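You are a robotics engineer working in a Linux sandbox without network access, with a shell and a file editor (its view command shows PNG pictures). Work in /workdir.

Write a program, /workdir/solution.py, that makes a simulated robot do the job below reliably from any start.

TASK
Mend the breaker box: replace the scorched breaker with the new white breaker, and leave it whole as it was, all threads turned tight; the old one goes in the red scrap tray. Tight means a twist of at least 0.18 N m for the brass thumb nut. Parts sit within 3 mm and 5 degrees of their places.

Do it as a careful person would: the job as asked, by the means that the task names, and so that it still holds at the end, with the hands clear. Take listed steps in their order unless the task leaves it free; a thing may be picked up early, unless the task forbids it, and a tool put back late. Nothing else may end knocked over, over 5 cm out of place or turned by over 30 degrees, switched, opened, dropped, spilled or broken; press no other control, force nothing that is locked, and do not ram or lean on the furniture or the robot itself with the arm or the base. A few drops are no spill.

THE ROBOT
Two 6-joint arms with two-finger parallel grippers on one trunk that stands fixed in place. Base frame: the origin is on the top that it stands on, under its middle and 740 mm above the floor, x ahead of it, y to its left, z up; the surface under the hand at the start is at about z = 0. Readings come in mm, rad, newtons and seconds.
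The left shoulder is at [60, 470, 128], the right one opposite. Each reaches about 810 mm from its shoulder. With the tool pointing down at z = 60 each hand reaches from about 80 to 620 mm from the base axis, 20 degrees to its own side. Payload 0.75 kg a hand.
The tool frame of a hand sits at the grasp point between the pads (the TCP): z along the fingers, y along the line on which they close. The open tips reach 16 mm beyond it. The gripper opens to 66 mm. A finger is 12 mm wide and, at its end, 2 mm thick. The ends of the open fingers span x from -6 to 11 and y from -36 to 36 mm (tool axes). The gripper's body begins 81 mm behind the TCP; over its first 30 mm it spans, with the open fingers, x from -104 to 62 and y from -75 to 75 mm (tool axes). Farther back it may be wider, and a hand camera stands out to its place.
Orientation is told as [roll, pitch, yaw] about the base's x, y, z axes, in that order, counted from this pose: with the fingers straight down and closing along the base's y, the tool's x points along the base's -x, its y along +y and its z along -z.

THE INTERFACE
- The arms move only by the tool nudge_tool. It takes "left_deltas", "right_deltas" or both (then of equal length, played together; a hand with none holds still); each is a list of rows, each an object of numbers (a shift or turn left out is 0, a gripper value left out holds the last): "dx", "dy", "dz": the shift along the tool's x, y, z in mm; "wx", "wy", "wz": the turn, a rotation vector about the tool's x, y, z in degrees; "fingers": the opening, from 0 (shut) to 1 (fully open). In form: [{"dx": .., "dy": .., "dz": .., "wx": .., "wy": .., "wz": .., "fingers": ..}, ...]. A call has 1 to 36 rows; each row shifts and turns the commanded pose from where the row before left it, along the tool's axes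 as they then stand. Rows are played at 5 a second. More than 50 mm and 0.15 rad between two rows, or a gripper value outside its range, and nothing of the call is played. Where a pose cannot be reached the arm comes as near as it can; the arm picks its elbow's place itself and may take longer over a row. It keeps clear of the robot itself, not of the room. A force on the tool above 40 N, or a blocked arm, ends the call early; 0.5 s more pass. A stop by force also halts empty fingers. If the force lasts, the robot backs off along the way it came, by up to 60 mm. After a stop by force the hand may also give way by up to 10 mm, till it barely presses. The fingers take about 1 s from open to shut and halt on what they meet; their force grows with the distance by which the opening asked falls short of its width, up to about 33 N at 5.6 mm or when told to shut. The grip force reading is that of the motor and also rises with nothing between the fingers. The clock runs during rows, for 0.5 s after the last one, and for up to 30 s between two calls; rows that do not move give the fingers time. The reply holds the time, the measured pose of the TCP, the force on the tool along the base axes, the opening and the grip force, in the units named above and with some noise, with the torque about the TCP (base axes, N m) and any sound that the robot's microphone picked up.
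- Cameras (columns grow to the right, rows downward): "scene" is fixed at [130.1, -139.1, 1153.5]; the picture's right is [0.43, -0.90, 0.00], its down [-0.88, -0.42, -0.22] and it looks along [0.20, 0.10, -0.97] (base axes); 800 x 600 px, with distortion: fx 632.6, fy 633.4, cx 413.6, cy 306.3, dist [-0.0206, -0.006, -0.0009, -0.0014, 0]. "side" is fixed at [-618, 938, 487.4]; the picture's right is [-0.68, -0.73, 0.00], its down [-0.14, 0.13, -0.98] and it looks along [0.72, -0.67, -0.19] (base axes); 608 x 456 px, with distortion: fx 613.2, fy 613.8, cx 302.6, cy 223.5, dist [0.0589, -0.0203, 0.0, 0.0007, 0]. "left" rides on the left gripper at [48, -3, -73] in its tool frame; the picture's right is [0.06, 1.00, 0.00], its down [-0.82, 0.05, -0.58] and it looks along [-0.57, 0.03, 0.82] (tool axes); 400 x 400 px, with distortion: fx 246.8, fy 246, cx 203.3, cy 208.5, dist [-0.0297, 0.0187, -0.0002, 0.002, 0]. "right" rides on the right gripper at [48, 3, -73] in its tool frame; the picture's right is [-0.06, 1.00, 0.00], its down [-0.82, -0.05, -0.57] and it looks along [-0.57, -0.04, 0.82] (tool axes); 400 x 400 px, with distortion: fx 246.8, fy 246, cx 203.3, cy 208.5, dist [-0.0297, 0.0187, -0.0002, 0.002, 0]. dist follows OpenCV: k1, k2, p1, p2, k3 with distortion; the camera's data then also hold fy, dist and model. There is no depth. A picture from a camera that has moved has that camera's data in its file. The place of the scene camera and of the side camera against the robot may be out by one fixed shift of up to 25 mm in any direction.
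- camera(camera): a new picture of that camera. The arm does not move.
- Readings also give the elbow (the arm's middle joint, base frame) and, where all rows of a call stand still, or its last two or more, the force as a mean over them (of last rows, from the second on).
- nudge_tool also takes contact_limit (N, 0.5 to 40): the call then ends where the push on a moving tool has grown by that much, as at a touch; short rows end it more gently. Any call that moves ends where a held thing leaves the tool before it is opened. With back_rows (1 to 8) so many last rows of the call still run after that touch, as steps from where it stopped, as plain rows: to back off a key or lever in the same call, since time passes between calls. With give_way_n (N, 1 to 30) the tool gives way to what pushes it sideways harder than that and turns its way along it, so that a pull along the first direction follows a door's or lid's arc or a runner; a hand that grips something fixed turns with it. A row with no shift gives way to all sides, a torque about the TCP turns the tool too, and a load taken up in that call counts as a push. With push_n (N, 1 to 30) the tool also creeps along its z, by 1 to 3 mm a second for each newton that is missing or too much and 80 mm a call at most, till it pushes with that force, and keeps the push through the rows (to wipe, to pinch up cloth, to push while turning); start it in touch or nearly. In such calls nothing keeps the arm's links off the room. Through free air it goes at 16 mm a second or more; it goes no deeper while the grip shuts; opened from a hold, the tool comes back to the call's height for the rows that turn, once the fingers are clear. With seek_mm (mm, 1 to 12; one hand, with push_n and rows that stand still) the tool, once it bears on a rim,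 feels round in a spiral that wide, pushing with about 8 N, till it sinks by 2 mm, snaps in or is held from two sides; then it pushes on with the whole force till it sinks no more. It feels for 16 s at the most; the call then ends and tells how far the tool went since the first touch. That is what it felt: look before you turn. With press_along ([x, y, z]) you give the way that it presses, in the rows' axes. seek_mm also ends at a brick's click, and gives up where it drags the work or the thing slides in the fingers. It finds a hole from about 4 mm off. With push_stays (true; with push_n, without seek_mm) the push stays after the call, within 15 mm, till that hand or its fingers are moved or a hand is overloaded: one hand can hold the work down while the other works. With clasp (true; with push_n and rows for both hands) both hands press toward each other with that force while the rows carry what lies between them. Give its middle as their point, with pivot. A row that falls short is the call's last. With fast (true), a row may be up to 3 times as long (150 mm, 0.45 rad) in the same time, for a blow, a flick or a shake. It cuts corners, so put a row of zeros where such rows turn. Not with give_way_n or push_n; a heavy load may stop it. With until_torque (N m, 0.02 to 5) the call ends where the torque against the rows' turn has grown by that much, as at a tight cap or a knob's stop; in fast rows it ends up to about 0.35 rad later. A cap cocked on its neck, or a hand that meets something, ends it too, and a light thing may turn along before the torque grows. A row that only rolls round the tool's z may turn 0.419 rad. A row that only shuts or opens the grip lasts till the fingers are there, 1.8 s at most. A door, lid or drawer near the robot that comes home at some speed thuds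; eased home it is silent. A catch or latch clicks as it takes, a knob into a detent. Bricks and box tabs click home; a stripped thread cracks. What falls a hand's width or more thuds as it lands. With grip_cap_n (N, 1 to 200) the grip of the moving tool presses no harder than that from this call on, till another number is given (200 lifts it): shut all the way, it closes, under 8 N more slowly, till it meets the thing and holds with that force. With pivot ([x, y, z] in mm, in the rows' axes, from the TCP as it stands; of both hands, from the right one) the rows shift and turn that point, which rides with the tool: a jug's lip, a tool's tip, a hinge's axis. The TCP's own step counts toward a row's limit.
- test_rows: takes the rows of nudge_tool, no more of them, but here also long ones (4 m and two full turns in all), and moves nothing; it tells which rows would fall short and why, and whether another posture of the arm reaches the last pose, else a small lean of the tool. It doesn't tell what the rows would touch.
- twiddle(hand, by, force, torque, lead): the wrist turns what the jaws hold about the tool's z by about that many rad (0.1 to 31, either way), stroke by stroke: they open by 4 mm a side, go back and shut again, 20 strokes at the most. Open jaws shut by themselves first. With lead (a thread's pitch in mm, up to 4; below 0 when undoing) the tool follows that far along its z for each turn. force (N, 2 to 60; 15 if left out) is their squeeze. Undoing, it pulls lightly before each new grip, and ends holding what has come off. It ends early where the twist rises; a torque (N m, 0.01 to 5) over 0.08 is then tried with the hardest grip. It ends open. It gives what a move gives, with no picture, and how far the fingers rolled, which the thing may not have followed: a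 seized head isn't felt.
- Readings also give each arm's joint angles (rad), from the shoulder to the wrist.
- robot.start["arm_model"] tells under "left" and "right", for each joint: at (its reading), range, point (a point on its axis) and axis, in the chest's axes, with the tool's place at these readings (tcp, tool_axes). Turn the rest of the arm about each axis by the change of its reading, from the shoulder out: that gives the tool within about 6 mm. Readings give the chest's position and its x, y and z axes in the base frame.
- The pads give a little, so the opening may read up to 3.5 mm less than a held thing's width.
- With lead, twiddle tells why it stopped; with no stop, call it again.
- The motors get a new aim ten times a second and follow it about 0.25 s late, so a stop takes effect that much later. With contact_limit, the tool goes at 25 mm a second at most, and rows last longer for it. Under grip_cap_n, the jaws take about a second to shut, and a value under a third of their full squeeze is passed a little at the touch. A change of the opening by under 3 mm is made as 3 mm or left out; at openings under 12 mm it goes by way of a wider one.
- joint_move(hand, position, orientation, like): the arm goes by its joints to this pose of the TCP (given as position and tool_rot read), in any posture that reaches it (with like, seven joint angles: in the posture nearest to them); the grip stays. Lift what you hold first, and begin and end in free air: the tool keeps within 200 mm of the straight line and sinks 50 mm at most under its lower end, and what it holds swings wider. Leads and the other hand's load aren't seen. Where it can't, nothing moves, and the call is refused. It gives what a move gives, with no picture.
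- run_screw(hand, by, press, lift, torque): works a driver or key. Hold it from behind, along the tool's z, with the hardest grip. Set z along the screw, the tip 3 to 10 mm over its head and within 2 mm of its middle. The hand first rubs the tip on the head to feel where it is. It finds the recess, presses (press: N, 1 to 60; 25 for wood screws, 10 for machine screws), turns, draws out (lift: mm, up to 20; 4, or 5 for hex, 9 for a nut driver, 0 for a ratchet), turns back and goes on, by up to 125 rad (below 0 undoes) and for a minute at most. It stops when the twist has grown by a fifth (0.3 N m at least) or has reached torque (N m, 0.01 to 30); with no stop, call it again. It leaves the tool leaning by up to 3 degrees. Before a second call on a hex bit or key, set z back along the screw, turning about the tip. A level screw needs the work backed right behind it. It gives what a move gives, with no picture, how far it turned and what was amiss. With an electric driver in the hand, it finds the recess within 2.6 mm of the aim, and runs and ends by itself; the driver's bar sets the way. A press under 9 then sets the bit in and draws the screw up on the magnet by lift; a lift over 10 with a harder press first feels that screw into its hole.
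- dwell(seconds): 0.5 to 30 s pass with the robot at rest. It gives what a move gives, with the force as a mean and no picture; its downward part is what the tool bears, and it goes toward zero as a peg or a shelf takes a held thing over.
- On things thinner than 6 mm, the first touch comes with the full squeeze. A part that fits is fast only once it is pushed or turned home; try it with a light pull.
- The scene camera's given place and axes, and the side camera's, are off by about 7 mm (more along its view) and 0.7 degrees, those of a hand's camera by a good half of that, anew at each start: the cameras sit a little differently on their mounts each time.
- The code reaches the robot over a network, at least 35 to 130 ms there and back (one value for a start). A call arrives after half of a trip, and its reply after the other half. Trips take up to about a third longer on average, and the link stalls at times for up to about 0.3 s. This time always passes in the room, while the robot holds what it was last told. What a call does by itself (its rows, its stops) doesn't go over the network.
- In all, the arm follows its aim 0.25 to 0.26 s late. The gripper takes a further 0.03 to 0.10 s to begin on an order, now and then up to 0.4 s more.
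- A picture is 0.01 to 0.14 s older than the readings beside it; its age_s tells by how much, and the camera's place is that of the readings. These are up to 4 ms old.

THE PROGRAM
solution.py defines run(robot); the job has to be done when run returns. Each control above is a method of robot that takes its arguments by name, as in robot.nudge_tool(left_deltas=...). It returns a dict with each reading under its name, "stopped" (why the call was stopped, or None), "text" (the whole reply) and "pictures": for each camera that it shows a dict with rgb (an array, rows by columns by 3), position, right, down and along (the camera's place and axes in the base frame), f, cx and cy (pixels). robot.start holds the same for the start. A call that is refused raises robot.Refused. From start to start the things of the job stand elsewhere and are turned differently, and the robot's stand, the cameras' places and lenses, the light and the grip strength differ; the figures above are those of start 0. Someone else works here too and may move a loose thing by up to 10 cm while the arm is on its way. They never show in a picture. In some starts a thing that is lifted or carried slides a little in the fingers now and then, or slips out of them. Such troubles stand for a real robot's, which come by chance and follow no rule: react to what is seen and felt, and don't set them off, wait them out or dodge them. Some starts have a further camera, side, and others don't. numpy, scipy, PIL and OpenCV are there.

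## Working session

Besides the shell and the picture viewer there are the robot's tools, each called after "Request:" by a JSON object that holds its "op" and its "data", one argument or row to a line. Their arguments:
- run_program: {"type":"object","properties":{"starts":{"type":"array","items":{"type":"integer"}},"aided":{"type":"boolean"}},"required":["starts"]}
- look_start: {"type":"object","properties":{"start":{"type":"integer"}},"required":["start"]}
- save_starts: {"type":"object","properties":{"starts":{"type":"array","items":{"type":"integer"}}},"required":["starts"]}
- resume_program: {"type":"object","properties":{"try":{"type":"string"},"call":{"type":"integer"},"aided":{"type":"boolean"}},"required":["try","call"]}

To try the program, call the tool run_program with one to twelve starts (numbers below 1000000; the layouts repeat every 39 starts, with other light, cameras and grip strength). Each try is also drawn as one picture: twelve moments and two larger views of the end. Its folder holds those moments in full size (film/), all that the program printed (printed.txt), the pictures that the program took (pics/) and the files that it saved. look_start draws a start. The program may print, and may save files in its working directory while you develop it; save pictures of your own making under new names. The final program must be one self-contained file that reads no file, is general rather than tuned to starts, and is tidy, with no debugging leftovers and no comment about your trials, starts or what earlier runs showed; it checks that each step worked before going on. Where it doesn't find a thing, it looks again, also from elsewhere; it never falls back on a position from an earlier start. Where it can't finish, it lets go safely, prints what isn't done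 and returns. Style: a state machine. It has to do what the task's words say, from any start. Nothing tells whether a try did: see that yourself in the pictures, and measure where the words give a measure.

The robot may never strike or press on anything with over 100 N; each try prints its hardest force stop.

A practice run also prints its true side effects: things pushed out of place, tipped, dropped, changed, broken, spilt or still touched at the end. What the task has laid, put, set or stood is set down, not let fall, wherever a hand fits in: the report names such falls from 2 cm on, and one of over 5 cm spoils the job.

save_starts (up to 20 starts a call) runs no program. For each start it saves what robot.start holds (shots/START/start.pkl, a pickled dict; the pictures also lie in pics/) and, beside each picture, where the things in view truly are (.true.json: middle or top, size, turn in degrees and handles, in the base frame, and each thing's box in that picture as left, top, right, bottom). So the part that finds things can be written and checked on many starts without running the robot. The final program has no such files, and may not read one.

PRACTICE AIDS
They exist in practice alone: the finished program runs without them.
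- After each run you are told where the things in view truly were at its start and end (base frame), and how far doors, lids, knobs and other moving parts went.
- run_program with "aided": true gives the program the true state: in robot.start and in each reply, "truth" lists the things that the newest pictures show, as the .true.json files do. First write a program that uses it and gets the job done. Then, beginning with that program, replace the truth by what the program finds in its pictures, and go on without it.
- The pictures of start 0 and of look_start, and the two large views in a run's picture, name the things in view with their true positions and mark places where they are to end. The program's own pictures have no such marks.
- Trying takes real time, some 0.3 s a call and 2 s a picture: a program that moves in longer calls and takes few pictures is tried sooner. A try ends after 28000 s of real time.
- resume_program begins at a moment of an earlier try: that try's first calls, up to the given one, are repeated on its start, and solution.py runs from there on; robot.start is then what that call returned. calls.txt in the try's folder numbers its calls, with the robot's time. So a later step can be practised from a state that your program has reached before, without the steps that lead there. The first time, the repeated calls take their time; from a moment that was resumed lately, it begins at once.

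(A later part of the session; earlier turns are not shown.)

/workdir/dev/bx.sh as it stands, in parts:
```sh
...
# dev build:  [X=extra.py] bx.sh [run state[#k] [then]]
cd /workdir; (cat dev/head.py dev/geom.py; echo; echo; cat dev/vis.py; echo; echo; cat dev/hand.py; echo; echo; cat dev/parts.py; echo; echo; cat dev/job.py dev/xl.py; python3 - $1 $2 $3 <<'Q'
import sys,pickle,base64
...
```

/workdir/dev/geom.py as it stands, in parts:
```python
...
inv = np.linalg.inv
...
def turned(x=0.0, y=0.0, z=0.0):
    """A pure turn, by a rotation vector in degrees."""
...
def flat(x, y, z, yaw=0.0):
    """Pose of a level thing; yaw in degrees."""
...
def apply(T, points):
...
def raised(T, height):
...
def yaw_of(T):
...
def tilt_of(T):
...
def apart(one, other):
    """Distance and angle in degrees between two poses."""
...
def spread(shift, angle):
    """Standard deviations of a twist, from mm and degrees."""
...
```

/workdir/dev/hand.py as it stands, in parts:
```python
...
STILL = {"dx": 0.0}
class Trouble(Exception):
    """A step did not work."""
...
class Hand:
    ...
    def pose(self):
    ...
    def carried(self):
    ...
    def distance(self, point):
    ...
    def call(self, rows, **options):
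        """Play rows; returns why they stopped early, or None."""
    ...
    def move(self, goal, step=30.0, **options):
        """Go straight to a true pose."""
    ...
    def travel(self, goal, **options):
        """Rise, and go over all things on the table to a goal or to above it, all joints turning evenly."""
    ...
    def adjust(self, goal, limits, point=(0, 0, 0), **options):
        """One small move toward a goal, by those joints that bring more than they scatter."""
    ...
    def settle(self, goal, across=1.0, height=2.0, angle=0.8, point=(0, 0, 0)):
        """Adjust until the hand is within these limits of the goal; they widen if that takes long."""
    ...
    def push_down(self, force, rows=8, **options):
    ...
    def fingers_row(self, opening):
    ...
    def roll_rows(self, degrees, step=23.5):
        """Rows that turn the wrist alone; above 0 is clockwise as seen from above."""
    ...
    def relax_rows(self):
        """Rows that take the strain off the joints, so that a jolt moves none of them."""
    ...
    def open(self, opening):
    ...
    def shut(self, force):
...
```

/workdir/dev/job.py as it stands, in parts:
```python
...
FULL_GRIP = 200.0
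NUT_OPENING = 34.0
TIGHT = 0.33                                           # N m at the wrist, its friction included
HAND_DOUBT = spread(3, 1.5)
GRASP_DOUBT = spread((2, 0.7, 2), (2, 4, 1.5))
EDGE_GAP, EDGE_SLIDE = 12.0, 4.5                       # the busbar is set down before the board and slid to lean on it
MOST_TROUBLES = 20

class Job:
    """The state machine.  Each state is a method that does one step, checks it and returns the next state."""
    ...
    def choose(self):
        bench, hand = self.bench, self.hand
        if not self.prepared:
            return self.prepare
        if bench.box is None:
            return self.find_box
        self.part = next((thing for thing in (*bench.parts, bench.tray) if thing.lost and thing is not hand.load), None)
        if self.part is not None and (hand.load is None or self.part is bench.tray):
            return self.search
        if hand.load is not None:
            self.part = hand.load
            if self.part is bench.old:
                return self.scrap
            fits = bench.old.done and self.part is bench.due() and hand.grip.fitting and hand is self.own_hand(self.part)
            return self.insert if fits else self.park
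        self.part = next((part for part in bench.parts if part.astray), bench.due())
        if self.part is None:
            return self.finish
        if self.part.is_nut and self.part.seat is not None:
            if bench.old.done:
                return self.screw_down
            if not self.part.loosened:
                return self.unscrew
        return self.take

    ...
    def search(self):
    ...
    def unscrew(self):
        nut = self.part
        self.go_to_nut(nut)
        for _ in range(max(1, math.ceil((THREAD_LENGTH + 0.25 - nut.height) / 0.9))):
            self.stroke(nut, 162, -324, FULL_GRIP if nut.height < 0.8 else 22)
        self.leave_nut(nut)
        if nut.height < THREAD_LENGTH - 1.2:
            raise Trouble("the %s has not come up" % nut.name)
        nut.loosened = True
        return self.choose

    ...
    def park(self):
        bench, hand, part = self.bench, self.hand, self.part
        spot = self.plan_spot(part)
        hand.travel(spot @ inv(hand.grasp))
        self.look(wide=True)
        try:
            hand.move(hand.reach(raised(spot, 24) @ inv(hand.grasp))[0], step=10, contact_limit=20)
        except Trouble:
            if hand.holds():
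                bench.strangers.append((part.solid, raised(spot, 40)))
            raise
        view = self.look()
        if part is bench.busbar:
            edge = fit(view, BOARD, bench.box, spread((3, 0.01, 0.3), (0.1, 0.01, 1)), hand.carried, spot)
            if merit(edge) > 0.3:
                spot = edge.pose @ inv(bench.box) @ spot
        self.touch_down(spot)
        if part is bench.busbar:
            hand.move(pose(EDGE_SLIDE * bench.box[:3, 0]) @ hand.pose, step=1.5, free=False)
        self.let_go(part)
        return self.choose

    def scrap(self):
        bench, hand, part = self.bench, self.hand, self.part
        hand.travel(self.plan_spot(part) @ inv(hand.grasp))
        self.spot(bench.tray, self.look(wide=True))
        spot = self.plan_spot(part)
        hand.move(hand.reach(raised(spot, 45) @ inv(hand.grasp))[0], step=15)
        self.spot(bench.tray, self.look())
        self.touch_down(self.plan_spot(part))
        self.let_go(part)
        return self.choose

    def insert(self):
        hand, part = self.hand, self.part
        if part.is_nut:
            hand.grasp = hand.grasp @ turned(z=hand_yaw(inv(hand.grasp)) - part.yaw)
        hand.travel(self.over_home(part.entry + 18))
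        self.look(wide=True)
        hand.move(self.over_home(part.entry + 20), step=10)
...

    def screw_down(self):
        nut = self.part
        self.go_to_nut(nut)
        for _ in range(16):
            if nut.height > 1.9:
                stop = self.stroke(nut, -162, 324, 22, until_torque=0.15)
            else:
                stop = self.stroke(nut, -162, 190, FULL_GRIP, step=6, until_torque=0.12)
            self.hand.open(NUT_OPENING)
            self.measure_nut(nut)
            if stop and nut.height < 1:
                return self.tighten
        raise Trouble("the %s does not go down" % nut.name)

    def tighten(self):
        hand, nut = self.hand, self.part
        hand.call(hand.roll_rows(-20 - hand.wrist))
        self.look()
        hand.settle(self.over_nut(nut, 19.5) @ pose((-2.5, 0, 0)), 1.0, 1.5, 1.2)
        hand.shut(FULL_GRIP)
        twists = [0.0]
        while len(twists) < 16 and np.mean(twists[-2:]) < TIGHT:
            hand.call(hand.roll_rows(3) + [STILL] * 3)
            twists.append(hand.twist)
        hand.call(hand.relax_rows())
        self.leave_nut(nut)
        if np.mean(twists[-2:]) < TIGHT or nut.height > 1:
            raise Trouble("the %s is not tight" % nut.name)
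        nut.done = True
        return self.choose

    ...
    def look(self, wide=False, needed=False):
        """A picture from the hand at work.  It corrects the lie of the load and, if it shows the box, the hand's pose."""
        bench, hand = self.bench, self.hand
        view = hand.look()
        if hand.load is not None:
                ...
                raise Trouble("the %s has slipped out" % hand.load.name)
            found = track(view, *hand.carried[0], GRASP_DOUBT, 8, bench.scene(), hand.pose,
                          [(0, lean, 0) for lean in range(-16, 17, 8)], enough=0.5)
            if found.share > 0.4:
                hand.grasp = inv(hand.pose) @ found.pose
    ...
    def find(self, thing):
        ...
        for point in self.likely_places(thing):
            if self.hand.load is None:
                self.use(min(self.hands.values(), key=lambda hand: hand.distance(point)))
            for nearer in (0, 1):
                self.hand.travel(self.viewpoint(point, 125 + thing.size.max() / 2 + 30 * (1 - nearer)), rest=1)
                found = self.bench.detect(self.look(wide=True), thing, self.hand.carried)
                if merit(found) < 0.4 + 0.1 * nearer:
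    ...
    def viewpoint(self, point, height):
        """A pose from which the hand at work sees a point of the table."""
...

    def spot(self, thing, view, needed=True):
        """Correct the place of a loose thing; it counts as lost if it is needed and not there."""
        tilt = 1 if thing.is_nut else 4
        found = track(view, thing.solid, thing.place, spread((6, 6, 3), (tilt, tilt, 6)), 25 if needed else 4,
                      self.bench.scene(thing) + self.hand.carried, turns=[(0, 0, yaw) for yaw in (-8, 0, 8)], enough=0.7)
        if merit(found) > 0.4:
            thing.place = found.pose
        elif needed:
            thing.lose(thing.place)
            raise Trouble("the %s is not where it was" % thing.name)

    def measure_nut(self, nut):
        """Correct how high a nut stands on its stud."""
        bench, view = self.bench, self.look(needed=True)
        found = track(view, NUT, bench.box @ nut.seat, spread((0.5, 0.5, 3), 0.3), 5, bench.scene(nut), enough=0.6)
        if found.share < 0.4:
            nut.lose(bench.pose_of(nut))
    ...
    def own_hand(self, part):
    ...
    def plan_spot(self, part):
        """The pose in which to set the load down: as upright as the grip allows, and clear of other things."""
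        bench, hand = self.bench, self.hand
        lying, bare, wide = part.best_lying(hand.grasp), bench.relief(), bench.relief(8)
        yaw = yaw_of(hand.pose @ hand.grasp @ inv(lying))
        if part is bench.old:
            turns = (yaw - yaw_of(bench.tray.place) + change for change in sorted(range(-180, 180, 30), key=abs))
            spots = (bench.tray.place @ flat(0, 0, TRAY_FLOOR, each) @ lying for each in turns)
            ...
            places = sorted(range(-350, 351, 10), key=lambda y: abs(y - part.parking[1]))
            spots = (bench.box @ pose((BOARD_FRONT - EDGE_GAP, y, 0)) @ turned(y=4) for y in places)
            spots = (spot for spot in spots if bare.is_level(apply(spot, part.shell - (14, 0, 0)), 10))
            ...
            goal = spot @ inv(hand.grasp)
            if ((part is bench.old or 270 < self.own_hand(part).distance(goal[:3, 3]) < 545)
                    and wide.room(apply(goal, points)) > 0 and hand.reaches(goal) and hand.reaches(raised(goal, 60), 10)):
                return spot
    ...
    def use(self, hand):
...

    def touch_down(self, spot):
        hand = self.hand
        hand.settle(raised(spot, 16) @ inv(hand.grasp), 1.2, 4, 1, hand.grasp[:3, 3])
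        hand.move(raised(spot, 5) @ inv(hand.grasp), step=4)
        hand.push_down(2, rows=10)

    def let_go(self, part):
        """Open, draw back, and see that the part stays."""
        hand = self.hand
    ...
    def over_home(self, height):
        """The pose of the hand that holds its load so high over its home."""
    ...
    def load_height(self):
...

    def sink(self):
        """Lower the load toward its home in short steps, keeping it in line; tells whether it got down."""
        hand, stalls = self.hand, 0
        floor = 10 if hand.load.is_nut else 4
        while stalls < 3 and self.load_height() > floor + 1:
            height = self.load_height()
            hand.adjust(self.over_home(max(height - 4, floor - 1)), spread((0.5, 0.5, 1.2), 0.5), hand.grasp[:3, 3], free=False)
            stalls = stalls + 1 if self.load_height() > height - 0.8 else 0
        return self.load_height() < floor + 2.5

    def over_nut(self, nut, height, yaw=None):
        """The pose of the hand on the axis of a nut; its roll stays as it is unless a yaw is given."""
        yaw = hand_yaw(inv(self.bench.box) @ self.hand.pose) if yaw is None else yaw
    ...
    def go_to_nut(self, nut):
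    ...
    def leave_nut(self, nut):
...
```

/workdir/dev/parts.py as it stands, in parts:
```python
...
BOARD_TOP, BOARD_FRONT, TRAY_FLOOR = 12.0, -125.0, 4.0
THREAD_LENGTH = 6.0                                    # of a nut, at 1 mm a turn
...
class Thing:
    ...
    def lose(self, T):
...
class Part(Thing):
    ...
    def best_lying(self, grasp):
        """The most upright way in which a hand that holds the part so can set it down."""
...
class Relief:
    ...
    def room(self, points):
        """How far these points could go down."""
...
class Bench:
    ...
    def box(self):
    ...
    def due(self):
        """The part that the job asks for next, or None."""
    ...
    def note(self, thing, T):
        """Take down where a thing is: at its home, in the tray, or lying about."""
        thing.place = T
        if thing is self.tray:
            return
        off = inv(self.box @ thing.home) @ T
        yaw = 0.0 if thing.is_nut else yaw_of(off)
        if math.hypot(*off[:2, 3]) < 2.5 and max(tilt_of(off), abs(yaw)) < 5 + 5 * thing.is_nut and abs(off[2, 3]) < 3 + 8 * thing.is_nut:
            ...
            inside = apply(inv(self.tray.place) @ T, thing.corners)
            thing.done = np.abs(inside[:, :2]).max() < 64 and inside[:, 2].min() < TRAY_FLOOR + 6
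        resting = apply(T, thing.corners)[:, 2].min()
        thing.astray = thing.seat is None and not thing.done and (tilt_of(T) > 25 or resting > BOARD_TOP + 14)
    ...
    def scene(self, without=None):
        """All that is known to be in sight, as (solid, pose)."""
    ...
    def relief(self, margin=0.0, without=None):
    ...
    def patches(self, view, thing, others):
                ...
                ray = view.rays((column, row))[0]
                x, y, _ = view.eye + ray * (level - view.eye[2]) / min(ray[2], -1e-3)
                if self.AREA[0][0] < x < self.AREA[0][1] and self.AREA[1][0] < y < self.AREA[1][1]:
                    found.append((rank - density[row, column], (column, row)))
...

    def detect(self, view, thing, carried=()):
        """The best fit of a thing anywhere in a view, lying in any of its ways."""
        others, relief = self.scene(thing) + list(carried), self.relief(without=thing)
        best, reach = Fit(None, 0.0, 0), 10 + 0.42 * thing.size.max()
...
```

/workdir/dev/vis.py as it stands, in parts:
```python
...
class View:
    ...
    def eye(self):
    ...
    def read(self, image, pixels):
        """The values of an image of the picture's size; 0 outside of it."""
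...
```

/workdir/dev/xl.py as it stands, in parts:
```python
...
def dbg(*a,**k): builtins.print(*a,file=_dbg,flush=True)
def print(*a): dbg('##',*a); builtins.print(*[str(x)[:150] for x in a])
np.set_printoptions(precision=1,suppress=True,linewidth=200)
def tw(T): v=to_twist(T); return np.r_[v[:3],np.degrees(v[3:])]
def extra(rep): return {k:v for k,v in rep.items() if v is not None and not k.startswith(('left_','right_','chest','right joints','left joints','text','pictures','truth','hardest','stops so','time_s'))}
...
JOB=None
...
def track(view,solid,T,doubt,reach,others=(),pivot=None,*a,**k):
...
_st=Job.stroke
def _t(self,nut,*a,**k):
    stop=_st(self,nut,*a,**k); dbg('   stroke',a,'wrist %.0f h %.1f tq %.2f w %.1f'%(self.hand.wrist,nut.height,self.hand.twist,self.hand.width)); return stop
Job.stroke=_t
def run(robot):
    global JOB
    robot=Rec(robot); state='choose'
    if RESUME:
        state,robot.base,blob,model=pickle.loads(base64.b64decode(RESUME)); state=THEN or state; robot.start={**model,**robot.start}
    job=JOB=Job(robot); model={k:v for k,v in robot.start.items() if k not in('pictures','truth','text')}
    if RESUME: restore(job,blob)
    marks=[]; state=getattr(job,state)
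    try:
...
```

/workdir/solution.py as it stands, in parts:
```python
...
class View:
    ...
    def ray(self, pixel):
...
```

```bash
cd /workdir && cat > dev/sub.py <<'E'
def sub(p,pairs):
    p='/workdir/dev/'+p; s=open(p).read()
    for a,b in pairs:
        assert s.count(a)==1,(p,a[:60],s.count(a)); s=s.replace(a,b)
    open(p,'w').write(s)
def redef(p,name,new,indent='    '):
    """replace the whole def of that name"""
    import re
    p='/workdir/dev/'+p; s=open(p).read()
    m=re.search(r'^%sdef %s\(.*?(?=^(?:%s(?:def |@|# ----)|\S))'%(indent,name,indent),s,re.S|re.M) if indent else re.search(r'^def %s\(.*?(?=^\S|\Z)(?<=\n)'%name,s[:],re.S|re.M)
    assert m,name
    old=m.group(0); tail=old[len(old.rstrip('\n')):]
    s=s[:m.start()]+(new.strip('\n')+tail if new else '')+s[m.end():]; open(p,'w').write(s)
E
python3 - <<'E'
exec(open('/workdir/dev/sub.py').read())
sub('parts.py',[
('''        thing.place = T
        if thing is self.tray:
            return
''','''        thing.place = T
        if thing is self.tray:
            thing.place = flat(*T[:2, 3], BOARD_TOP if T[2, 3] > 3 else 0, yaw_of(T))
            return
'''),
('''            thing.done = np.abs(inside[:, :2]).max() < 64 and inside[:, 2].min() < TRAY_FLOOR + 6
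''','''            thing.done = np.abs(inside[:, :2]).max() < 66 and inside[:, 2].min() < TRAY_FLOOR + 10
'''),
('''                x, y, _ = view.eye + ray * (level - view.eye[2]) / min(ray[2], -1e-3)
''','''                x, y, _ = view.eye + ray * (level - view.eye[2]) / min(ray[2], -1e-3)
'''),
])
sub('job.py',[
('''TIGHT = 0.33                                           # N m at the wrist, its friction included
''','''SEATED, TIGHT = 0.17, 0.33                             # N m at the wrist, its friction included
'''),
('''EDGE_GAP, EDGE_SLIDE = 12.0, 4.5                       # the busbar is set down before the board and slid to lean on it
''','''EDGE_GAP = 10.5                                        # the busbar waits on its pins, leaning on the edge of the board
'''),
('''        self.part = next((thing for thing in (*bench.parts, bench.tray) if thing.lost and thing is not hand.load), None)
        if self.part is not None and (hand.load is None or self.part is bench.tray):
            return self.search
        if hand.load is not None:
            self.part = hand.load
            if self.part is bench.old:
                return self.scrap
            fits = bench.old.done and self.part is bench.due() and hand.grip.fitting and hand is self.own_hand(self.part)
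            return self.insert if fits else self.park
        self.part = next((part for part in bench.parts if part.astray), bench.due())
        if self.part is None:
            return self.finish
''','''        if hand.load is not None:
            self.part = hand.load
            if self.part is bench.old and not bench.tray.lost:
                return self.scrap
            fits = bench.old.done and self.part is bench.due() and hand.grip.fitting and hand is self.own_hand(self.part)
            return self.insert if fits else self.park
        self.part = next((thing for thing in (*bench.parts, bench.tray) if thing.lost), None)
        if self.part is not None:
            return self.search
        self.part = next((part for part in bench.parts if part.astray), bench.due())
        if self.part is None:
            return self.finish
'''),
('''        for _ in range(max(1, math.ceil((THREAD_LENGTH + 0.25 - nut.height) / 0.9))):
            self.stroke(nut, 162, -324, FULL_GRIP if nut.height < 0.8 else 22)
''','''        for _ in range(max(1, math.ceil((THREAD_LENGTH + 0.25 - nut.height) * 360 / STROKE))):
            self.stroke(nut, -STROKE, FULL_GRIP if nut.height < 0.8 else 22)
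'''),
('''NUT_OPENING = 34.0
''','''NUT_OPENING = 34.0
STROKE = 324.0                                         # degrees that the wrist turns a nut at a time
'''),
('''        self.touch_down(spot)
        if part is bench.busbar:
            hand.move(pose(EDGE_SLIDE * bench.box[:3, 0]) @ hand.pose, step=1.5, free=False)
        self.let_go(part)
''','''        self.touch_down(spot, 0.7 if part is bench.busbar else 2.0)
        self.let_go(part)
'''),
('''            if self.hand.load is None:
                self.use(min(self.hands.values(), key=lambda hand: hand.distance(point)))
''','''            self.use(min(self.hands.values(), key=lambda hand: hand.distance(point)))
'''),
("found = self.bench.detect(self.look(wide=True), thing, self.hand.carried)","found = self.bench.detect(self.look(wide=True), thing)"),
('''            found = track(view, *hand.carried[0], GRASP_DOUBT, 8, bench.scene(), hand.pose,
                          [(0, lean, 0) for lean in range(-16, 17, 8)], enough=0.5)
''','''            if hand.load is bench.busbar:
                found = track_lean(view, *hand.carried[0], 8, bench.scene())
            else:
                found = track(view, *hand.carried[0], GRASP_DOUBT, 8, bench.scene(), hand.pose,
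                              [(0, lean, 0) for lean in range(-16, 17, 8)], enough=0.5)
'''),
])
sub('parts.py',[("def detect(self, view, thing, carried=()):","def detect(self, view, thing):"),("self.scene(thing) + list(carried), self.relief","self.scene(thing), self.relief")])
redef('job.py','scrap','''
    def scrap(self):
        bench, hand, part = self.bench, self.hand, self.part
        hand.travel(self.plan_spot(part) @ inv(hand.grasp) @ pose((35, 0, 0)))
        self.spot(bench.tray, self.look(wide=True))
        spot = self.plan_spot(part)
        hand.move(hand.reach(raised(spot, 45) @ inv(hand.grasp))[0], step=15)
        self.look()
        self.touch_down(spot, 2.0)
        self.let_go(part)
        hand.travel(self.viewpoint(spot[:3, 3], 190), rest=1)
        view = self.look(wide=True)
        for thing in (bench.tray, part):
            self.spot(thing, view)
            bench.note(thing, thing.place)
        return self.choose
''')
redef('job.py','screw_down','''
    def screw_down(self):
        """Whole strokes while the nut is well above the cover, then steps that feel for it."""
        nut = self.part
        self.go_to_nut(nut)
        for _ in range(12):
            if nut.height > 2.1:
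                self.stroke(nut, STROKE, 22)
            else:
                self.grip_nut(nut, -STROKE / 2, 22)
                if self.turn_until(SEATED, [3, 3, 6] + [10] * 31, 1):
                    return self.tighten
            self.hand.open(NUT_OPENING)
            self.measure_nut(nut)
        raise Trouble("the %s does not go down" % nut.name)
''')
redef('job.py','tighten','''
    def tighten(self):
        hand, nut = self.hand, self.part
        hand.open(NUT_OPENING)
        self.measure_nut(nut)
        self.grip_nut(nut, -20, FULL_GRIP, pose((-2.5, 0, 2)))
        tight = self.turn_until(TIGHT, [3] * 15, 2)
        hand.call(hand.relax_rows())
        self.leave_nut(nut)
        if not tight or nut.height > 1:
            raise Trouble("the %s is not tight" % nut.name)
        nut.done = True
        return self.choose
''')
redef('job.py','stroke','''
    def grip_nut(self, nut, wrist, force, offset=pose()):
        """Roll the open hand round the nut to an angle of the wrist, and grip."""
        hand = self.hand
        if apart(hand.pose, self.over_nut(nut, 21.5))[0] > 9:
            raise Trouble("the hand has come off the %s" % nut.name)
        hand.call([hand.fingers_row(NUT_OPENING)] + hand.roll_rows(wrist - hand.wrist))
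        hand.settle(self.over_nut(nut, 21.5) @ offset, 1.0, 1.5, 1.2)
        hand.shut(force)
        if abs(hand.width - 24.5) > 3:
            raise Trouble("the grip on the %s is not right" % nut.name)

    def stroke(self, nut, degrees, force):
        """Grip a nut and turn it clockwise."""
        self.grip_nut(nut, -degrees / 2, force)
        self.hand.call(self.hand.roll_rows(degrees))
        nut.seat = raised(nut.home, np.clip(nut.height - degrees / 360, 0, THREAD_LENGTH))

    def turn_until(self, twist, steps, readings):
        """Turn the held nut by these steps, till the mean of the last readings reaches a twist; tells whether it did."""
        hand, felt = self.hand, [0.0] * readings
        for step in steps:
            hand.call(hand.roll_rows(step) + [STILL] * 2)
            felt.append(hand.twist)
            if np.mean(felt[-readings:]) > twist:
                return True
        return False
''')
redef('job.py','touch_down','''
    def touch_down(self, spot, across):
        hand = self.hand
        for height in (16, 10, 5):
            hand.settle(raised(spot, height) @ inv(hand.grasp), across, 2.5, 1.5, hand.grasp[:3, 3])
        hand.push_down(2, rows=10)
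''')
redef('job.py','sink','''
    def sink(self):
        """Lower the load toward its home in short steps, keeping it in line; tells whether it got down."""
        hand, stalls = self.hand, 0
        floor = 10 if hand.load.is_nut else 4
        while stalls < 4 and not (stalls and hand.force[2] > 8) and self.load_height() > floor + 1:
            height = self.load_height()
            hand.adjust(self.over_home(max(height - 4, floor - 1) - 2 * stalls), spread((0.5, 0.5, 1.2), 0.5),
                        hand.grasp[:3, 3], free=False)
            stalls = stalls + 1 if self.load_height() > height - 0.8 else 0
        return self.load_height() < floor + 2.5
''')
redef('job.py','spot','''
    def spot(self, thing, view, needed=True):
        """Correct the place of a loose thing; it counts as lost if it is needed and not there."""
        others, reach = self.bench.scene(thing) + self.hand.carried, 25 if needed else 5
        if thing is self.bench.busbar:
            found = track_lean(view, thing.solid, thing.place, reach, others)
        else:
            tilt = 1 if thing.is_nut or thing is self.bench.tray else 4
            found = track(view, thing.solid, thing.place, spread((6, 6, 3), (tilt, tilt, 6)), reach, others,
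                          turns=[(0, 0, yaw) for yaw in (-8, 0, 8)], enough=0.7)
        if found.share > 0.45 and found.count > 22:
            thing.place = found.pose
        elif needed:
            thing.lose(thing.place)
            raise Trouble("the %s is not where it was" % thing.name)
''')
sub('job.py',[
('''        lying, bare, wide = part.best_lying(hand.grasp), bench.relief(), bench.relief(8)
''','''        lying, bare = part.best_lying(hand.grasp), bench.relief()
        to_tray = part is bench.old and not bench.tray.lost
        near = bench.relief(2 if part is bench.busbar else 8)
'''),
('''        if part is bench.old:
            turns''','''        if to_tray:
            turns'''),
("@ turned(y=4) for y in places","@ turned(y=6) for y in places"),
("((part is bench.old or 270","((to_tray or 270"),
("and wide.room(apply(goal, points)) > 0","and near.room(apply(goal, points)) > 0"),
])
sub('xl.py',[
("def print(*a): dbg('##',*a); builtins.print(*[str(x)[:150] for x in a])","def print(*a):\n    dbg('##',*a)\n    if not str(a[0]).startswith('Trouble'): builtins.print(*[str(x)[:300] for x in a],'[troubles %d]'%JOB.troubles)"),
("""    stop=_st(self,nut,*a,**k); dbg('   stroke',a,'wrist %.0f h %.1f tq %.2f w %.1f'%(self.hand.wrist,nut.height,self.hand.twist,self.hand.width)); return stop
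Job.stroke=_t
""","""    _st(self,nut,*a,**k); dbg('   stroke',a,'wrist %.0f h %.1f tq %.2f w %.1f'%(self.hand.wrist,nut.height,self.hand.twist,self.hand.width))
Job.stroke=_t
_tu=Job.turn_until
def _u(self,*a):
    n=len(self.robot.log); h=self.part.height; ok=_tu(self,*a); dbg('   turn h %.1f'%h,ok,' '.join('%d'%round(100*l['rep'][self.hand.side+'_wrist_torque'][2]) for l in self.robot.log[n:])); return ok
Job.turn_until=_u
_tl=track_lean
def track_lean(view,solid,T,*a):
    t0=time.process_time(); f=_tl(view,solid,T,*a); dbg('   %d busbar %.2f %d'%(JOB.robot.n,f.share,f.count),tw(inv(T)@f.pose),'tilt %.0f'%tilt_of(f.pose),'%.1fs'%(time.process_time()-t0)); return f
"""),
])
E
sed -n '/def plan_spot/,/def use/p' dev/job.py; cat tmp/g1.py
```

```text
    def plan_spot(self, part):
        """The pose in which to set the load down: as upright as the grip allows, and clear of other things."""
        bench, hand = self.bench, self.hand
        lying, bare = part.best_lying(hand.grasp), bench.relief()
        to_tray = part is bench.old and not bench.tray.lost
        near = bench.relief(2 if part is bench.busbar else 8)
        yaw = yaw_of(hand.pose @ hand.grasp @ inv(lying))
        if to_tray:
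            turns = (yaw - yaw_of(bench.tray.place) + change for change in sorted(range(-180, 180, 30), key=abs))
            spots = (bench.tray.place @ flat(0, 0, TRAY_FLOOR, each) @ lying for each in turns)
        elif part is bench.busbar and tilt_of(lying) < 25:
            places = sorted(range(-350, 351, 10), key=lambda y: abs(y - part.parking[1]))
            spots = (bench.box @ pose((BOARD_FRONT - EDGE_GAP, y, 0)) @ turned(y=6) for y in places)
            spots = (spot for spot in spots if bare.is_level(apply(spot, part.shell - (14, 0, 0)), 10))
        else:
            spots = (flat(*point, yaw + change) @ lying for point, change in bench.free_spots(apply(bench.box, part.parking)))
            spots = (spot for spot in spots if bare.is_level(apply(spot, part.shell), 10))
        points = hand_points(hand.grip.width + 14)
        for spot in spots:
            goal = spot @ inv(hand.grasp)
            if ((to_tray or 270 < self.own_hand(part).distance(goal[:3, 3]) < 545)
                    and near.room(apply(goal, points)) > 0 and hand.reaches(goal) and hand.reaches(raised(goal, 60), 10)):
                return spot
        raise Trouble("there is no room for the %s" % part.name)

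    # ---- handling ----

    def use(self, hand):
exec(open('/workdir/dev/dv.py').read())
import json
class R: pass
for n in range(39):
    st=pickle.load(open(f'shots/{n}/start.pkl','rb')); r=R(); r.start=st
    tr={}
    for f in glob.glob(f'shots/{n}/pics/*.true.json'):
        j=json.load(open(f)); tr.update({t['name']:t for t in (j if isinstance(j,list) else j.get('things',j))})
    J=Job(r); B=J.bench; t0=time.time()
    B.case.place=flat(*tr['grey breaker cover']['centre'][:2],0); t=tr['red scrap tray']; B.tray.place=flat(*t['centre'][:2],12,t['yaw']); t=tr['new white breaker']; B.new.place=flat(*t['centre'][:2],12,t['yaw']+90)
    out=[]
    try:
      for p in (*B.nuts,B.cover,B.busbar,B.old):
        h,g,o=J.plan_grip(p); J.hand=h; h.load,h.grip,h.grasp=p,g,inv(g.pose); h.reading=B.pose_of(p)@g.pose; p.seat=None
        assert h.reaches(h.reading) and h.reaches(raised(h.reading,p.entry+20),4),p.name
        T=J.plan_spot(p); p.place=T; h.load=None; out.append('%s%s/%d'%(h.side[0],T[:2,3].astype(int),yaw_of(T)))
      for p in (B.new,B.busbar,B.cover,*B.nuts):
        h,g,o=J.plan_grip(p); G=p.place@g.pose; out.append('%s:%d,%d,%d'%(h.side[0],g.lean,o-g.width,hand_tilt(h.reach(G)[0])))
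        if not p.is_nut: assert h.reaches(B.box@p.home@g.pose) and h.reaches(raised(B.box@p.home@g.pose,p.entry+20)),p.name
        p.place=None; p.seat=p.home
    except Exception as e: out.append(repr(e))
    print(n,*out,'%.1f'%(time.time()-t0))
```

```bash
cd /workdir && python3 - <<'E'
exec(open('/workdir/dev/sub.py').read())
redef('job.py','touch_down','''
    def touch_down(self, spot):
        hand = self.hand
        close = hand.load is self.bench.busbar
        for height, limit in ((16, 1.5), (9, 0.8), (4, 0.8)) if close else ((18, 2.5), (9, 2.5)):
            hand.settle(raised(spot, height) @ inv(hand.grasp), limit, 2 * limit, 1.5, hand.grasp[:3, 3])
        hand.push_down(2, rows=10)
''')
sub('job.py',[("self.touch_down(spot, 0.7 if part is bench.busbar else 2.0)","self.touch_down(spot)"),("self.touch_down(spot, 2.0)","self.touch_down(spot)")])
E
python3 tmp/g1.py | cut -c1-170 | awk 'NR%4==1 || /Trouble|Error/'; dev/bx.sh
```

```text
0 l[320 100]/0 r[ 350 -190]/0 r[ 100 -190]/0 r[182   5]/0 r[ 428 -365]/0 r:0,14,0 r:0,14,6 r:0,14,0 l:0,14,0 r:0,14,0 9.0
4 l[320 100]/0 r[ 320 -190]/0 r[ 100 -190]/0 r[182   5]/0 r[ 422 -323]/0 r:0,14,0 r:0,14,6 r:0,14,0 l:0,14,0 r:0,14,0 8.4
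8 l[320 110]/0 r[ 320 -190]/0 r[ 100 -190]/0 r[182   5]/0 r[ 428 -365]/0 r:0,14,0 r:0,14,6 r:0,14,0 l:0,14,0 r:0,14,0 5.4
12 l[320 100]/0 r[ 320 -200]/0 r[ 100 -190]/0 r[182   5]/0 r[ 428 -365]/0 r:0,14,0 r:0,14,6 r:0,14,0 l:0,14,0 r:0,14,0 5.4
16 l[320 110]/0 r[ 320 -200]/0 r[ 100 -190]/0 r[182   5]/0 r[ 428 -365]/0 r:0,14,0 r:0,14,6 r:0,14,0 l:0,14,0 r:0,14,0 5.3
20 l[320 110]/0 r[ 330 -190]/0 r[ 100 -190]/0 r[182   5]/0 r[ 428 -365]/0 r:0,14,0 r:0,14,6 r:0,14,0 l:0,14,0 r:0,14,0 5.3
24 l[320 100]/0 r[ 320 -200]/0 r[ 100 -190]/0 r[182   5]/0 r[ 428 -365]/0 r:0,14,0 r:0,14,6 r:0,14,0 l:0,14,0 r:0,14,0 5.3
28 l[320 110]/0 r[ 360 -190]/0 r[ 100 -190]/0 r[182   5]/0 r[ 428 -365]/0 r:0,14,0 r:0,14,6 r:0,14,0 l:0,14,0 r:0,14,0 5.3
32 l[320 100]/0 r[ 320 -200]/0 r[ 100 -190]/0 r[182   5]/0 r[ 428 -365]/0 r:0,14,0 r:0,14,6 r:0,14,0 l:0,14,0 r:0,14,0 5.4
36 l[320 110]/0 r[ 360 -190]/0 r[ 100 -190]/0 r[182   5]/0 r[ 428 -365]/0 r:0,14,0 r:0,14,6 r:0,14,0 l:0,14,0 r:0,14,0 6.2
```

Request:
{"op": "run_program", "data": {
  "starts": [0,1,3,4,5,7],
  "aided": true
}}

```text
start 0: the program ran to its end; ended at 387 s after 217 calls; force stops 0; side effects: busbar is still touched; picture: runs/019_start0/film.png
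truly, at the start (base frame, mm): grey breaker cover middle [318.0, -45.0, 67.0], turned -90.0 degrees; grey main switch middle [318.0, -9.0, 57.0], turned -90.0 degrees; new white breaker middle [267.0, -203.0, 49.0], turned -163.0 degrees; cream lighting breaker middle [318.0, -81.0, 57.0], turned -90.0 degrees; orange busbar middle [349.0, -45.0, 70.0], turned -90.0 degrees; brass thumb nut middle [318.0, 36.0, 81.0], turned -90.0 degrees; brass thumb nut middle [318.0, -126.0, 81.0], turned -90.0 degrees; scorched breaker middle [318.0, -45.0, 57.0], turned -90.0 degrees; red scrap tray inside top [428.0, -365.0, 16.0], turned -90.0 degrees; red scrap tray middle [428.0, -365.0, 30.0], turned -90.0 degrees; grey t-shirt middle [497.0, 507.0, 29.0], its own corners (two of the hem, then the upper outer ends) [[411.0, 506.0, 6.0], [495.0, 474.0, 18.0], [474.0, 606.0, 5.0], [481.0, 433.0, 5.0]], the middle of its top edge [563.0, 594.0, 7.0], 19% lying open; blue wash tub middle [404.0, 510.0, 25.0], turned -90.0 degrees; green t-shirt middle [277.0, 507.0, 29.0], its own corners (two of the hem, then the upper outer ends) [[191.0, 506.0, 6.0], [275.0, 474.0, 18.0], [254.0, 606.0, 5.0], [261.0, 433.0, 5.0]], the middle of its top edge [343.0, 594.0, 7.0], 19% lying open; breaker box leaflet middle [636.0, -320.0, 133.0], turned -90.0 degrees; wooden breaker case middle [318.0, -45.0, 51.0], turned -90.0 degrees
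truly, at the end (base frame, mm): grey breaker cover middle [102.0, -188.0, 24.0], turned -89.0 degrees; grey main switch middle [318.0, -9.0, 57.0], turned -90.0 degrees; new white breaker middle [267.0, -203.0, 49.0], turned -162.0 degrees; cream lighting breaker middle [317.0, -81.0, 57.0], turned -90.0 degrees; orange busbar middle [350.0, -46.0, 113.0], turned -90.0 degrees; brass thumb nut middle [319.0, 103.0, 20.0], turned -19.0 degrees; brass thumb nut middle [338.0, -190.0, 20.0], turned 3.0 degrees; scorched breaker middle [318.0, -45.0, 57.0], turned -90.0 degrees; red scrap tray inside top [428.0, -365.0, 16.0], turned -90.0 degrees; wooden breaker case middle [318.0, -45.0, 51.0], turned -90.0 degrees; teal kit board middle [358.0, -45.0, 19.0], turned -90.0 degrees; green t-shirt middle [277.0, 507.0, 29.0], its own corners (two of the hem, then the upper outer ends) [[191.0, 506.0, 6.0], [275.0, 474.0, 18.0], [254.0, 606.0, 5.0], [261.0, 433.0, 5.0]], the middle of its top edge [343.0, 594.0, 7.0], 19% lying open; blue wash tub middle [404.0, 510.0, 25.0], turned -90.0 degrees; fuse board leaflet middle [636.0, 120.0, 133.0], turned -90.0 degrees; grey t-shirt middle [497.0, 507.0, 29.0], its own corners (two of the hem, then the upper outer ends) [[411.0, 506.0, 6.0], [495.0, 474.0, 18.0], [474.0, 606.0, 5.0], [481.0, 433.0, 5.0]], the middle of its top edge [563.0, 594.0, 7.0], 19% lying open; red scrap tray middle [428.0, -365.0, 30.0], turned -90.0 degrees
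truly, parts that move: 6 A stock carton lid turns from 0 (shut) to 170 (open) degrees: -0 at the start, -0 to -0 on the way, -0 at the end
Not done: the left thumb nut, the right thumb nut, the cover, the busbar, the scorched breaker, the new breaker. [troubles 21]

start 1: the program ran to its end; ended at 399 s after 247 calls; force stops 0; side effects: busbar is still touched; picture: runs/019_start1/film.png
truly, at the start (base frame, mm): grey breaker cover middle [318.0, -45.0, 67.0], turned -90.0 degrees; grey main switch middle [318.0, -9.0, 57.0], turned -90.0 degrees; new white breaker middle [458.0, -241.0, 49.0], turned -109.0 degrees; cream lighting breaker middle [318.0, -81.0, 57.0], turned -90.0 degrees; orange busbar middle [349.0, -45.0, 70.0], turned -90.0 degrees; brass thumb nut middle [318.0, 36.0, 81.0], turned -90.0 degrees; brass thumb nut middle [318.0, -126.0, 81.0], turned -90.0 degrees; scorched breaker middle [318.0, -45.0, 57.0], turned -90.0 degrees; red scrap tray inside top [428.0, -365.0, 16.0], turned -90.0 degrees; wooden breaker case middle [318.0, -45.0, 51.0], turned -90.0 degrees; red scrap tray middle [428.0, -365.0, 30.0], turned -90.0 degrees; teal kit board middle [358.0, -45.0, 19.0], turned -90.0 degrees; breaker box leaflet middle [636.0, -320.0, 133.0], turned -90.0 degrees; fuse board leaflet middle [636.0, 120.0, 133.0], turned -90.0 degrees
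truly, at the end (base frame, mm): grey breaker cover middle [102.0, -189.0, 24.0], turned -90.0 degrees; grey main switch middle [317.0, -9.0, 57.0], turned -90.0 degrees; new white breaker middle [458.0, -241.0, 49.0], turned -109.0 degrees; cream lighting breaker middle [317.0, -81.0, 57.0], turned -90.0 degrees; orange busbar middle [343.0, -53.0, 104.0], turned -91.0 degrees; brass thumb nut middle [318.0, 104.0, 20.0], turned -26.0 degrees; brass thumb nut middle [320.0, -200.0, 20.0], turned -1.0 degrees; scorched breaker middle [317.0, -45.0, 57.0], turned -90.0 degrees; red scrap tray inside top [428.0, -365.0, 16.0], turned -90.0 degrees; wooden breaker case middle [317.0, -45.0, 51.0], turned -90.0 degrees; teal kit board middle [358.0, -45.0, 19.0], turned -90.0 degrees; green t-shirt middle [277.0, 507.0, 29.0], its own corners (two of the hem, then the upper outer ends) [[191.0, 506.0, 6.0], [275.0, 474.0, 18.0], [254.0, 606.0, 5.0], [261.0, 433.0, 5.0]], the middle of its top edge [343.0, 594.0, 7.0], 19% lying open; blue wash tub middle [404.0, 510.0, 25.0], turned -90.0 degrees; fuse board leaflet middle [636.0, 120.0, 133.0], turned -90.0 degrees; grey t-shirt middle [497.0, 507.0, 29.0], its own corners (two of the hem, then the upper outer ends) [[411.0, 506.0, 6.0], [495.0, 474.0, 18.0], [474.0, 606.0, 5.0], [481.0, 433.0, 5.0]], the middle of its top edge [563.0, 594.0, 7.0], 19% lying open; red scrap tray middle [428.0, -365.0, 30.0], turned -90.0 degrees
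Not done: the left thumb nut, the right thumb nut, the cover, the busbar, the scorched breaker, the new breaker. [troubles 21]

start 3: the program ran to its end; ended at 412 s after 242 calls; force stops 0; side effects: busbar is still touched; picture: runs/019_start3/film.png
truly, at the start (base frame, mm): grey breaker cover middle [318.0, -45.0, 67.0], turned -90.0 degrees; grey main switch middle [318.0, -9.0, 57.0], turned -90.0 degrees; new white breaker middle [464.0, -202.0, 49.0], turned 151.0 degrees; cream lighting breaker middle [318.0, -81.0, 57.0], turned -90.0 degrees; orange busbar middle [349.0, -45.0, 70.0], turned -90.0 degrees; brass thumb nut middle [318.0, 36.0, 81.0], turned -90.0 degrees; brass thumb nut middle [318.0, -126.0, 81.0], turned -90.0 degrees; scorched breaker middle [318.0, -45.0, 57.0], turned -90.0 degrees; red scrap tray inside top [322.0, -268.0, 16.0], turned -113.0 degrees; red scrap tray middle [322.0, -268.0, 30.0], turned -113.0 degrees; wooden breaker case middle [318.0, -45.0, 51.0], turned -90.0 degrees; teal kit board middle [358.0, -45.0, 19.0], turned -90.0 degrees; breaker box leaflet middle [636.0, -320.0, 133.0], turned -90.0 degrees; fuse board leaflet middle [636.0, 120.0, 133.0], turned -90.0 degrees
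truly, at the end (base frame, mm): grey breaker cover middle [108.0, -187.0, 24.0], turned -89.0 degrees; grey main switch middle [317.0, -9.0, 57.0], turned -90.0 degrees; new white breaker middle [464.0, -202.0, 49.0], turned 151.0 degrees; cream lighting breaker middle [317.0, -81.0, 57.0], turned -90.0 degrees; orange busbar middle [346.0, -46.0, 115.0], turned -90.0 degrees; brass thumb nut middle [318.0, 108.0, 20.0], turned 25.0 degrees; brass thumb nut middle [227.0, -190.0, 20.0], turned 3.0 degrees; scorched breaker middle [317.0, -45.0, 57.0], turned -90.0 degrees; red scrap tray inside top [322.0, -268.0, 16.0], turned -113.0 degrees; wooden breaker case middle [317.0, -45.0, 51.0], turned -90.0 degrees; teal kit board middle [358.0, -45.0, 19.0], turned -90.0 degrees; red scrap tray middle [322.0, -268.0, 30.0], turned -113.0 degrees; blue wash tub middle [404.0, 510.0, 25.0], turned -90.0 degrees; fuse board leaflet middle [636.0, 120.0, 133.0], turned -90.0 degrees; grey t-shirt middle [496.0, 507.0, 29.0], its own corners (two of the hem, then the upper outer ends) [[411.0, 506.0, 6.0], [494.0, 474.0, 18.0], [474.0, 607.0, 5.0], [481.0, 433.0, 5.0]], the middle of its top edge [563.0, 594.0, 7.0], 19% lying open; breaker box leaflet middle [636.0, -320.0, 133.0], turned -90.0 degrees
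truly, parts that move: 6 A stock carton lid turns from 0 (shut) to 170 (open) degrees: -0 at the start, -0 to -0 on the way, -0 at the end
Not done: the left thumb nut, the right thumb nut, the cover, the busbar, the scorched breaker, the new breaker. [troubles 21]

start 4: the program ran to its end; ended at 407 s after 243 calls; force stops 0; side effects: busbar is still touched; picture: runs/019_start4/film.png
truly, at the start (base frame, mm): grey breaker cover middle [318.0, -45.0, 67.0], turned -90.0 degrees; grey main switch middle [318.0, -9.0, 57.0], turned -90.0 degrees; new white breaker middle [445.0, -151.0, 49.0], turned -147.0 degrees; cream lighting breaker middle [318.0, -81.0, 57.0], turned -90.0 degrees; orange busbar middle [349.0, -45.0, 70.0], turned -90.0 degrees; brass thumb nut middle [318.0, 36.0, 81.0], turned -90.0 degrees; brass thumb nut middle [318.0, -126.0, 81.0], turned -90.0 degrees; scorched breaker middle [318.0, -45.0, 57.0], turned -90.0 degrees; red scrap tray inside top [422.0, -323.0, 16.0], turned -99.0 degrees; wooden breaker case middle [318.0, -45.0, 51.0], turned -90.0 degrees; teal kit board middle [358.0, -45.0, 19.0], turned -90.0 degrees; red scrap tray middle [422.0, -323.0, 30.0], turned -99.0 degrees; breaker box leaflet middle [636.0, -320.0, 133.0], turned -90.0 degrees; fuse board leaflet middle [636.0, 120.0, 133.0], turned -90.0 degrees
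truly, at the end (base frame, mm): grey breaker cover middle [103.0, -199.0, 24.0], turned -91.0 degrees; grey main switch middle [318.0, -9.0, 57.0], turned -90.0 degrees; new white breaker middle [445.0, -151.0, 49.0], turned -147.0 degrees; cream lighting breaker middle [317.0, -81.0, 57.0], turned -90.0 degrees; orange busbar middle [348.0, -45.0, 115.0], turned -89.0 degrees; brass thumb nut middle [312.0, 107.0, 20.0], turned -38.0 degrees; brass thumb nut middle [321.0, -196.0, 20.0], turned -1.0 degrees; scorched breaker middle [318.0, -45.0, 57.0], turned -90.0 degrees; red scrap tray inside top [422.0, -323.0, 16.0], turned -99.0 degrees; wooden breaker case middle [318.0, -45.0, 51.0], turned -90.0 degrees; teal kit board middle [358.0, -45.0, 19.0], turned -90.0 degrees; red scrap tray middle [422.0, -323.0, 30.0], turned -99.0 degrees; fuse board leaflet middle [636.0, 120.0, 133.0], turned -90.0 degrees; breaker box leaflet middle [636.0, -320.0, 133.0], turned -90.0 degrees
truly, parts that move: 6 A stock carton lid turns from 0 (shut) to 170 (open) degrees: -0 at the start, -0 to -0 on the way, -0 at the end
Not done: the left thumb nut, the right thumb nut, the cover, the busbar, the scorched breaker, the new breaker. [troubles 21]

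start 5: the program ran to its end; ended at 430 s after 267 calls; force stops 0; side effects: busbar is still touched; picture: runs/019_start5/film.png
truly, at the start (base frame, mm): grey breaker cover middle [318.0, -45.0, 67.0], turned -90.0 degrees; grey main switch middle [318.0, -9.0, 57.0], turned -90.0 degrees; new white breaker middle [460.0, -156.0, 49.0], turned -52.0 degrees; cream lighting breaker middle [318.0, -81.0, 57.0], turned -90.0 degrees; orange busbar middle [349.0, -45.0, 70.0], turned -90.0 degrees; brass thumb nut middle [318.0, 36.0, 81.0], turned -90.0 degrees; brass thumb nut middle [318.0, -126.0, 81.0], turned -90.0 degrees; scorched breaker middle [318.0, -45.0, 57.0], turned -90.0 degrees; red scrap tray inside top [428.0, -365.0, 16.0], turned -90.0 degrees; wooden breaker case middle [318.0, -45.0, 51.0], turned -90.0 degrees; teal kit board middle [358.0, -45.0, 19.0], turned -90.0 degrees; red scrap tray middle [428.0, -365.0, 30.0], turned -90.0 degrees; breaker box leaflet middle [636.0, -320.0, 133.0], turned -90.0 degrees; fuse board leaflet middle [636.0, 120.0, 133.0], turned -90.0 degrees
truly, at the end (base frame, mm): grey breaker cover middle [98.0, -198.0, 24.0], turned -91.0 degrees; grey main switch middle [317.0, -9.0, 57.0], turned -90.0 degrees; new white breaker middle [460.0, -156.0, 49.0], turned -52.0 degrees; cream lighting breaker middle [317.0, -81.0, 57.0], turned -90.0 degrees; orange busbar middle [347.0, -46.0, 118.0], turned -90.0 degrees; brass thumb nut middle [321.0, 105.0, 20.0], turned -27.0 degrees; brass thumb nut middle [319.0, -198.0, 20.0], turned -2.0 degrees; scorched breaker middle [317.0, -45.0, 57.0], turned -90.0 degrees; red scrap tray inside top [428.0, -365.0, 16.0], turned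 -90.0 degrees; wooden breaker case middle [317.0, -45.0, 51.0], turned -90.0 degrees; teal kit board middle [358.0, -45.0, 19.0], turned -90.0 degrees; green t-shirt middle [276.0, 507.0, 29.0], its own corners (two of the hem, then the upper outer ends) [[191.0, 506.0, 6.0], [274.0, 474.0, 18.0], [254.0, 607.0, 5.0], [261.0, 433.0, 5.0]], the middle of its top edge [343.0, 594.0, 7.0], 19% lying open; blue wash tub middle [404.0, 510.0, 25.0], turned -90.0 degrees; fuse board leaflet middle [636.0, 120.0, 133.0], turned -90.0 degrees; grey t-shirt middle [496.0, 507.0, 29.0], its own corners (two of the hem, then the upper outer ends) [[411.0, 506.0, 6.0], [494.0, 474.0, 18.0], [474.0, 607.0, 5.0], [481.0, 433.0, 5.0]], the middle of its top edge [563.0, 594.0, 7.0], 19% lying open; red scrap tray middle [428.0, -365.0, 30.0], turned -90.0 degrees
Not done: the left thumb nut, the right thumb nut, the cover, the busbar, the scorched breaker, the new breaker. [troubles 21]

start 7: the program ran to its end; ended at 398 s after 255 calls; force stops 0; side effects: busbar is still touched; picture: runs/019_start7/film.png
truly, at the start (base frame, mm): grey breaker cover middle [318.0, -45.0, 67.0], turned -90.0 degrees; grey main switch middle [318.0, -9.0, 57.0], turned -90.0 degrees; new white breaker middle [434.0, -209.0, 49.0], turned 69.0 degrees; cream lighting breaker middle [318.0, -81.0, 57.0], turned -90.0 degrees; orange busbar middle [349.0, -45.0, 70.0], turned -90.0 degrees; brass thumb nut middle [318.0, 36.0, 81.0], turned -90.0 degrees; brass thumb nut middle [318.0, -126.0, 81.0], turned -90.0 degrees; scorched breaker middle [318.0, -45.0, 57.0], turned -90.0 degrees; green t-shirt middle [277.0, 507.0, 29.0], its own corners (two of the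 hem, then the upper outer ends) [[191.0, 506.0, 6.0], [275.0, 474.0, 18.0], [254.0, 606.0, 5.0], [261.0, 433.0, 5.0]], the middle of its top edge [343.0, 594.0, 7.0], 19% lying open; blue wash tub middle [404.0, 510.0, 25.0], turned -90.0 degrees; wooden breaker case middle [318.0, -45.0, 51.0], turned -90.0 degrees; grey t-shirt middle [497.0, 507.0, 29.0], its own corners (two of the hem, then the upper outer ends) [[411.0, 506.0, 6.0], [495.0, 474.0, 18.0], [474.0, 606.0, 5.0], [481.0, 433.0, 5.0]], the middle of its top edge [563.0, 594.0, 7.0], 19% lying open; teal kit board middle [358.0, -45.0, 19.0], turned -90.0 degrees; red scrap tray middle [428.0, -365.0, 30.0], turned -90.0 degrees; breaker box leaflet middle [636.0, -320.0, 133.0], turned -90.0 degrees
truly, at the end (base frame, mm): grey breaker cover middle [101.0, -183.0, 24.0], turned -91.0 degrees; grey main switch middle [318.0, -9.0, 57.0], turned -90.0 degrees; new white breaker middle [434.0, -209.0, 49.0], turned 69.0 degrees; cream lighting breaker middle [318.0, -81.0, 57.0], turned -90.0 degrees; orange busbar middle [349.0, -44.0, 116.0], turned -90.0 degrees; brass thumb nut middle [312.0, 109.0, 20.0], turned 26.0 degrees; brass thumb nut middle [317.0, -195.0, 20.0], turned 3.0 degrees; scorched breaker middle [318.0, -45.0, 57.0], turned -90.0 degrees; red scrap tray inside top [428.0, -365.0, 16.0], turned -90.0 degrees; wooden breaker case middle [318.0, -45.0, 51.0], turned -90.0 degrees; teal kit board middle [358.0, -45.0, 19.0], turned -90.0 degrees; green t-shirt middle [277.0, 507.0, 29.0], its own corners (two of the hem, then the upper outer ends) [[191.0, 506.0, 6.0], [275.0, 474.0, 18.0], [254.0, 606.0, 5.0], [261.0, 433.0, 5.0]], the middle of its top edge [343.0, 594.0,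 7.0], 19% lying open; blue wash tub middle [404.0, 510.0, 25.0], turned -90.0 degrees; fuse board leaflet middle [636.0, 120.0, 133.0], turned -90.0 degrees; grey t-shirt middle [497.0, 507.0, 29.0], its own corners (two of the hem, then the upper outer ends) [[411.0, 506.0, 6.0], [495.0, 474.0, 18.0], [474.0, 606.0, 5.0], [481.0, 433.0, 5.0]], the middle of its top edge [563.0, 594.0, 7.0], 19% lying open; red scrap tray middle [428.0, -365.0, 30.0], turned -90.0 degrees
truly, parts that move: 6 A stock carton lid turns from 0 (shut) to 170 (open) degrees: -0 at the start, -0 to -0 on the way, -0 at the end
Not done: the left thumb nut, the right thumb nut, the cover, the busbar, the scorched breaker, the new breaker. [troubles 21]
```

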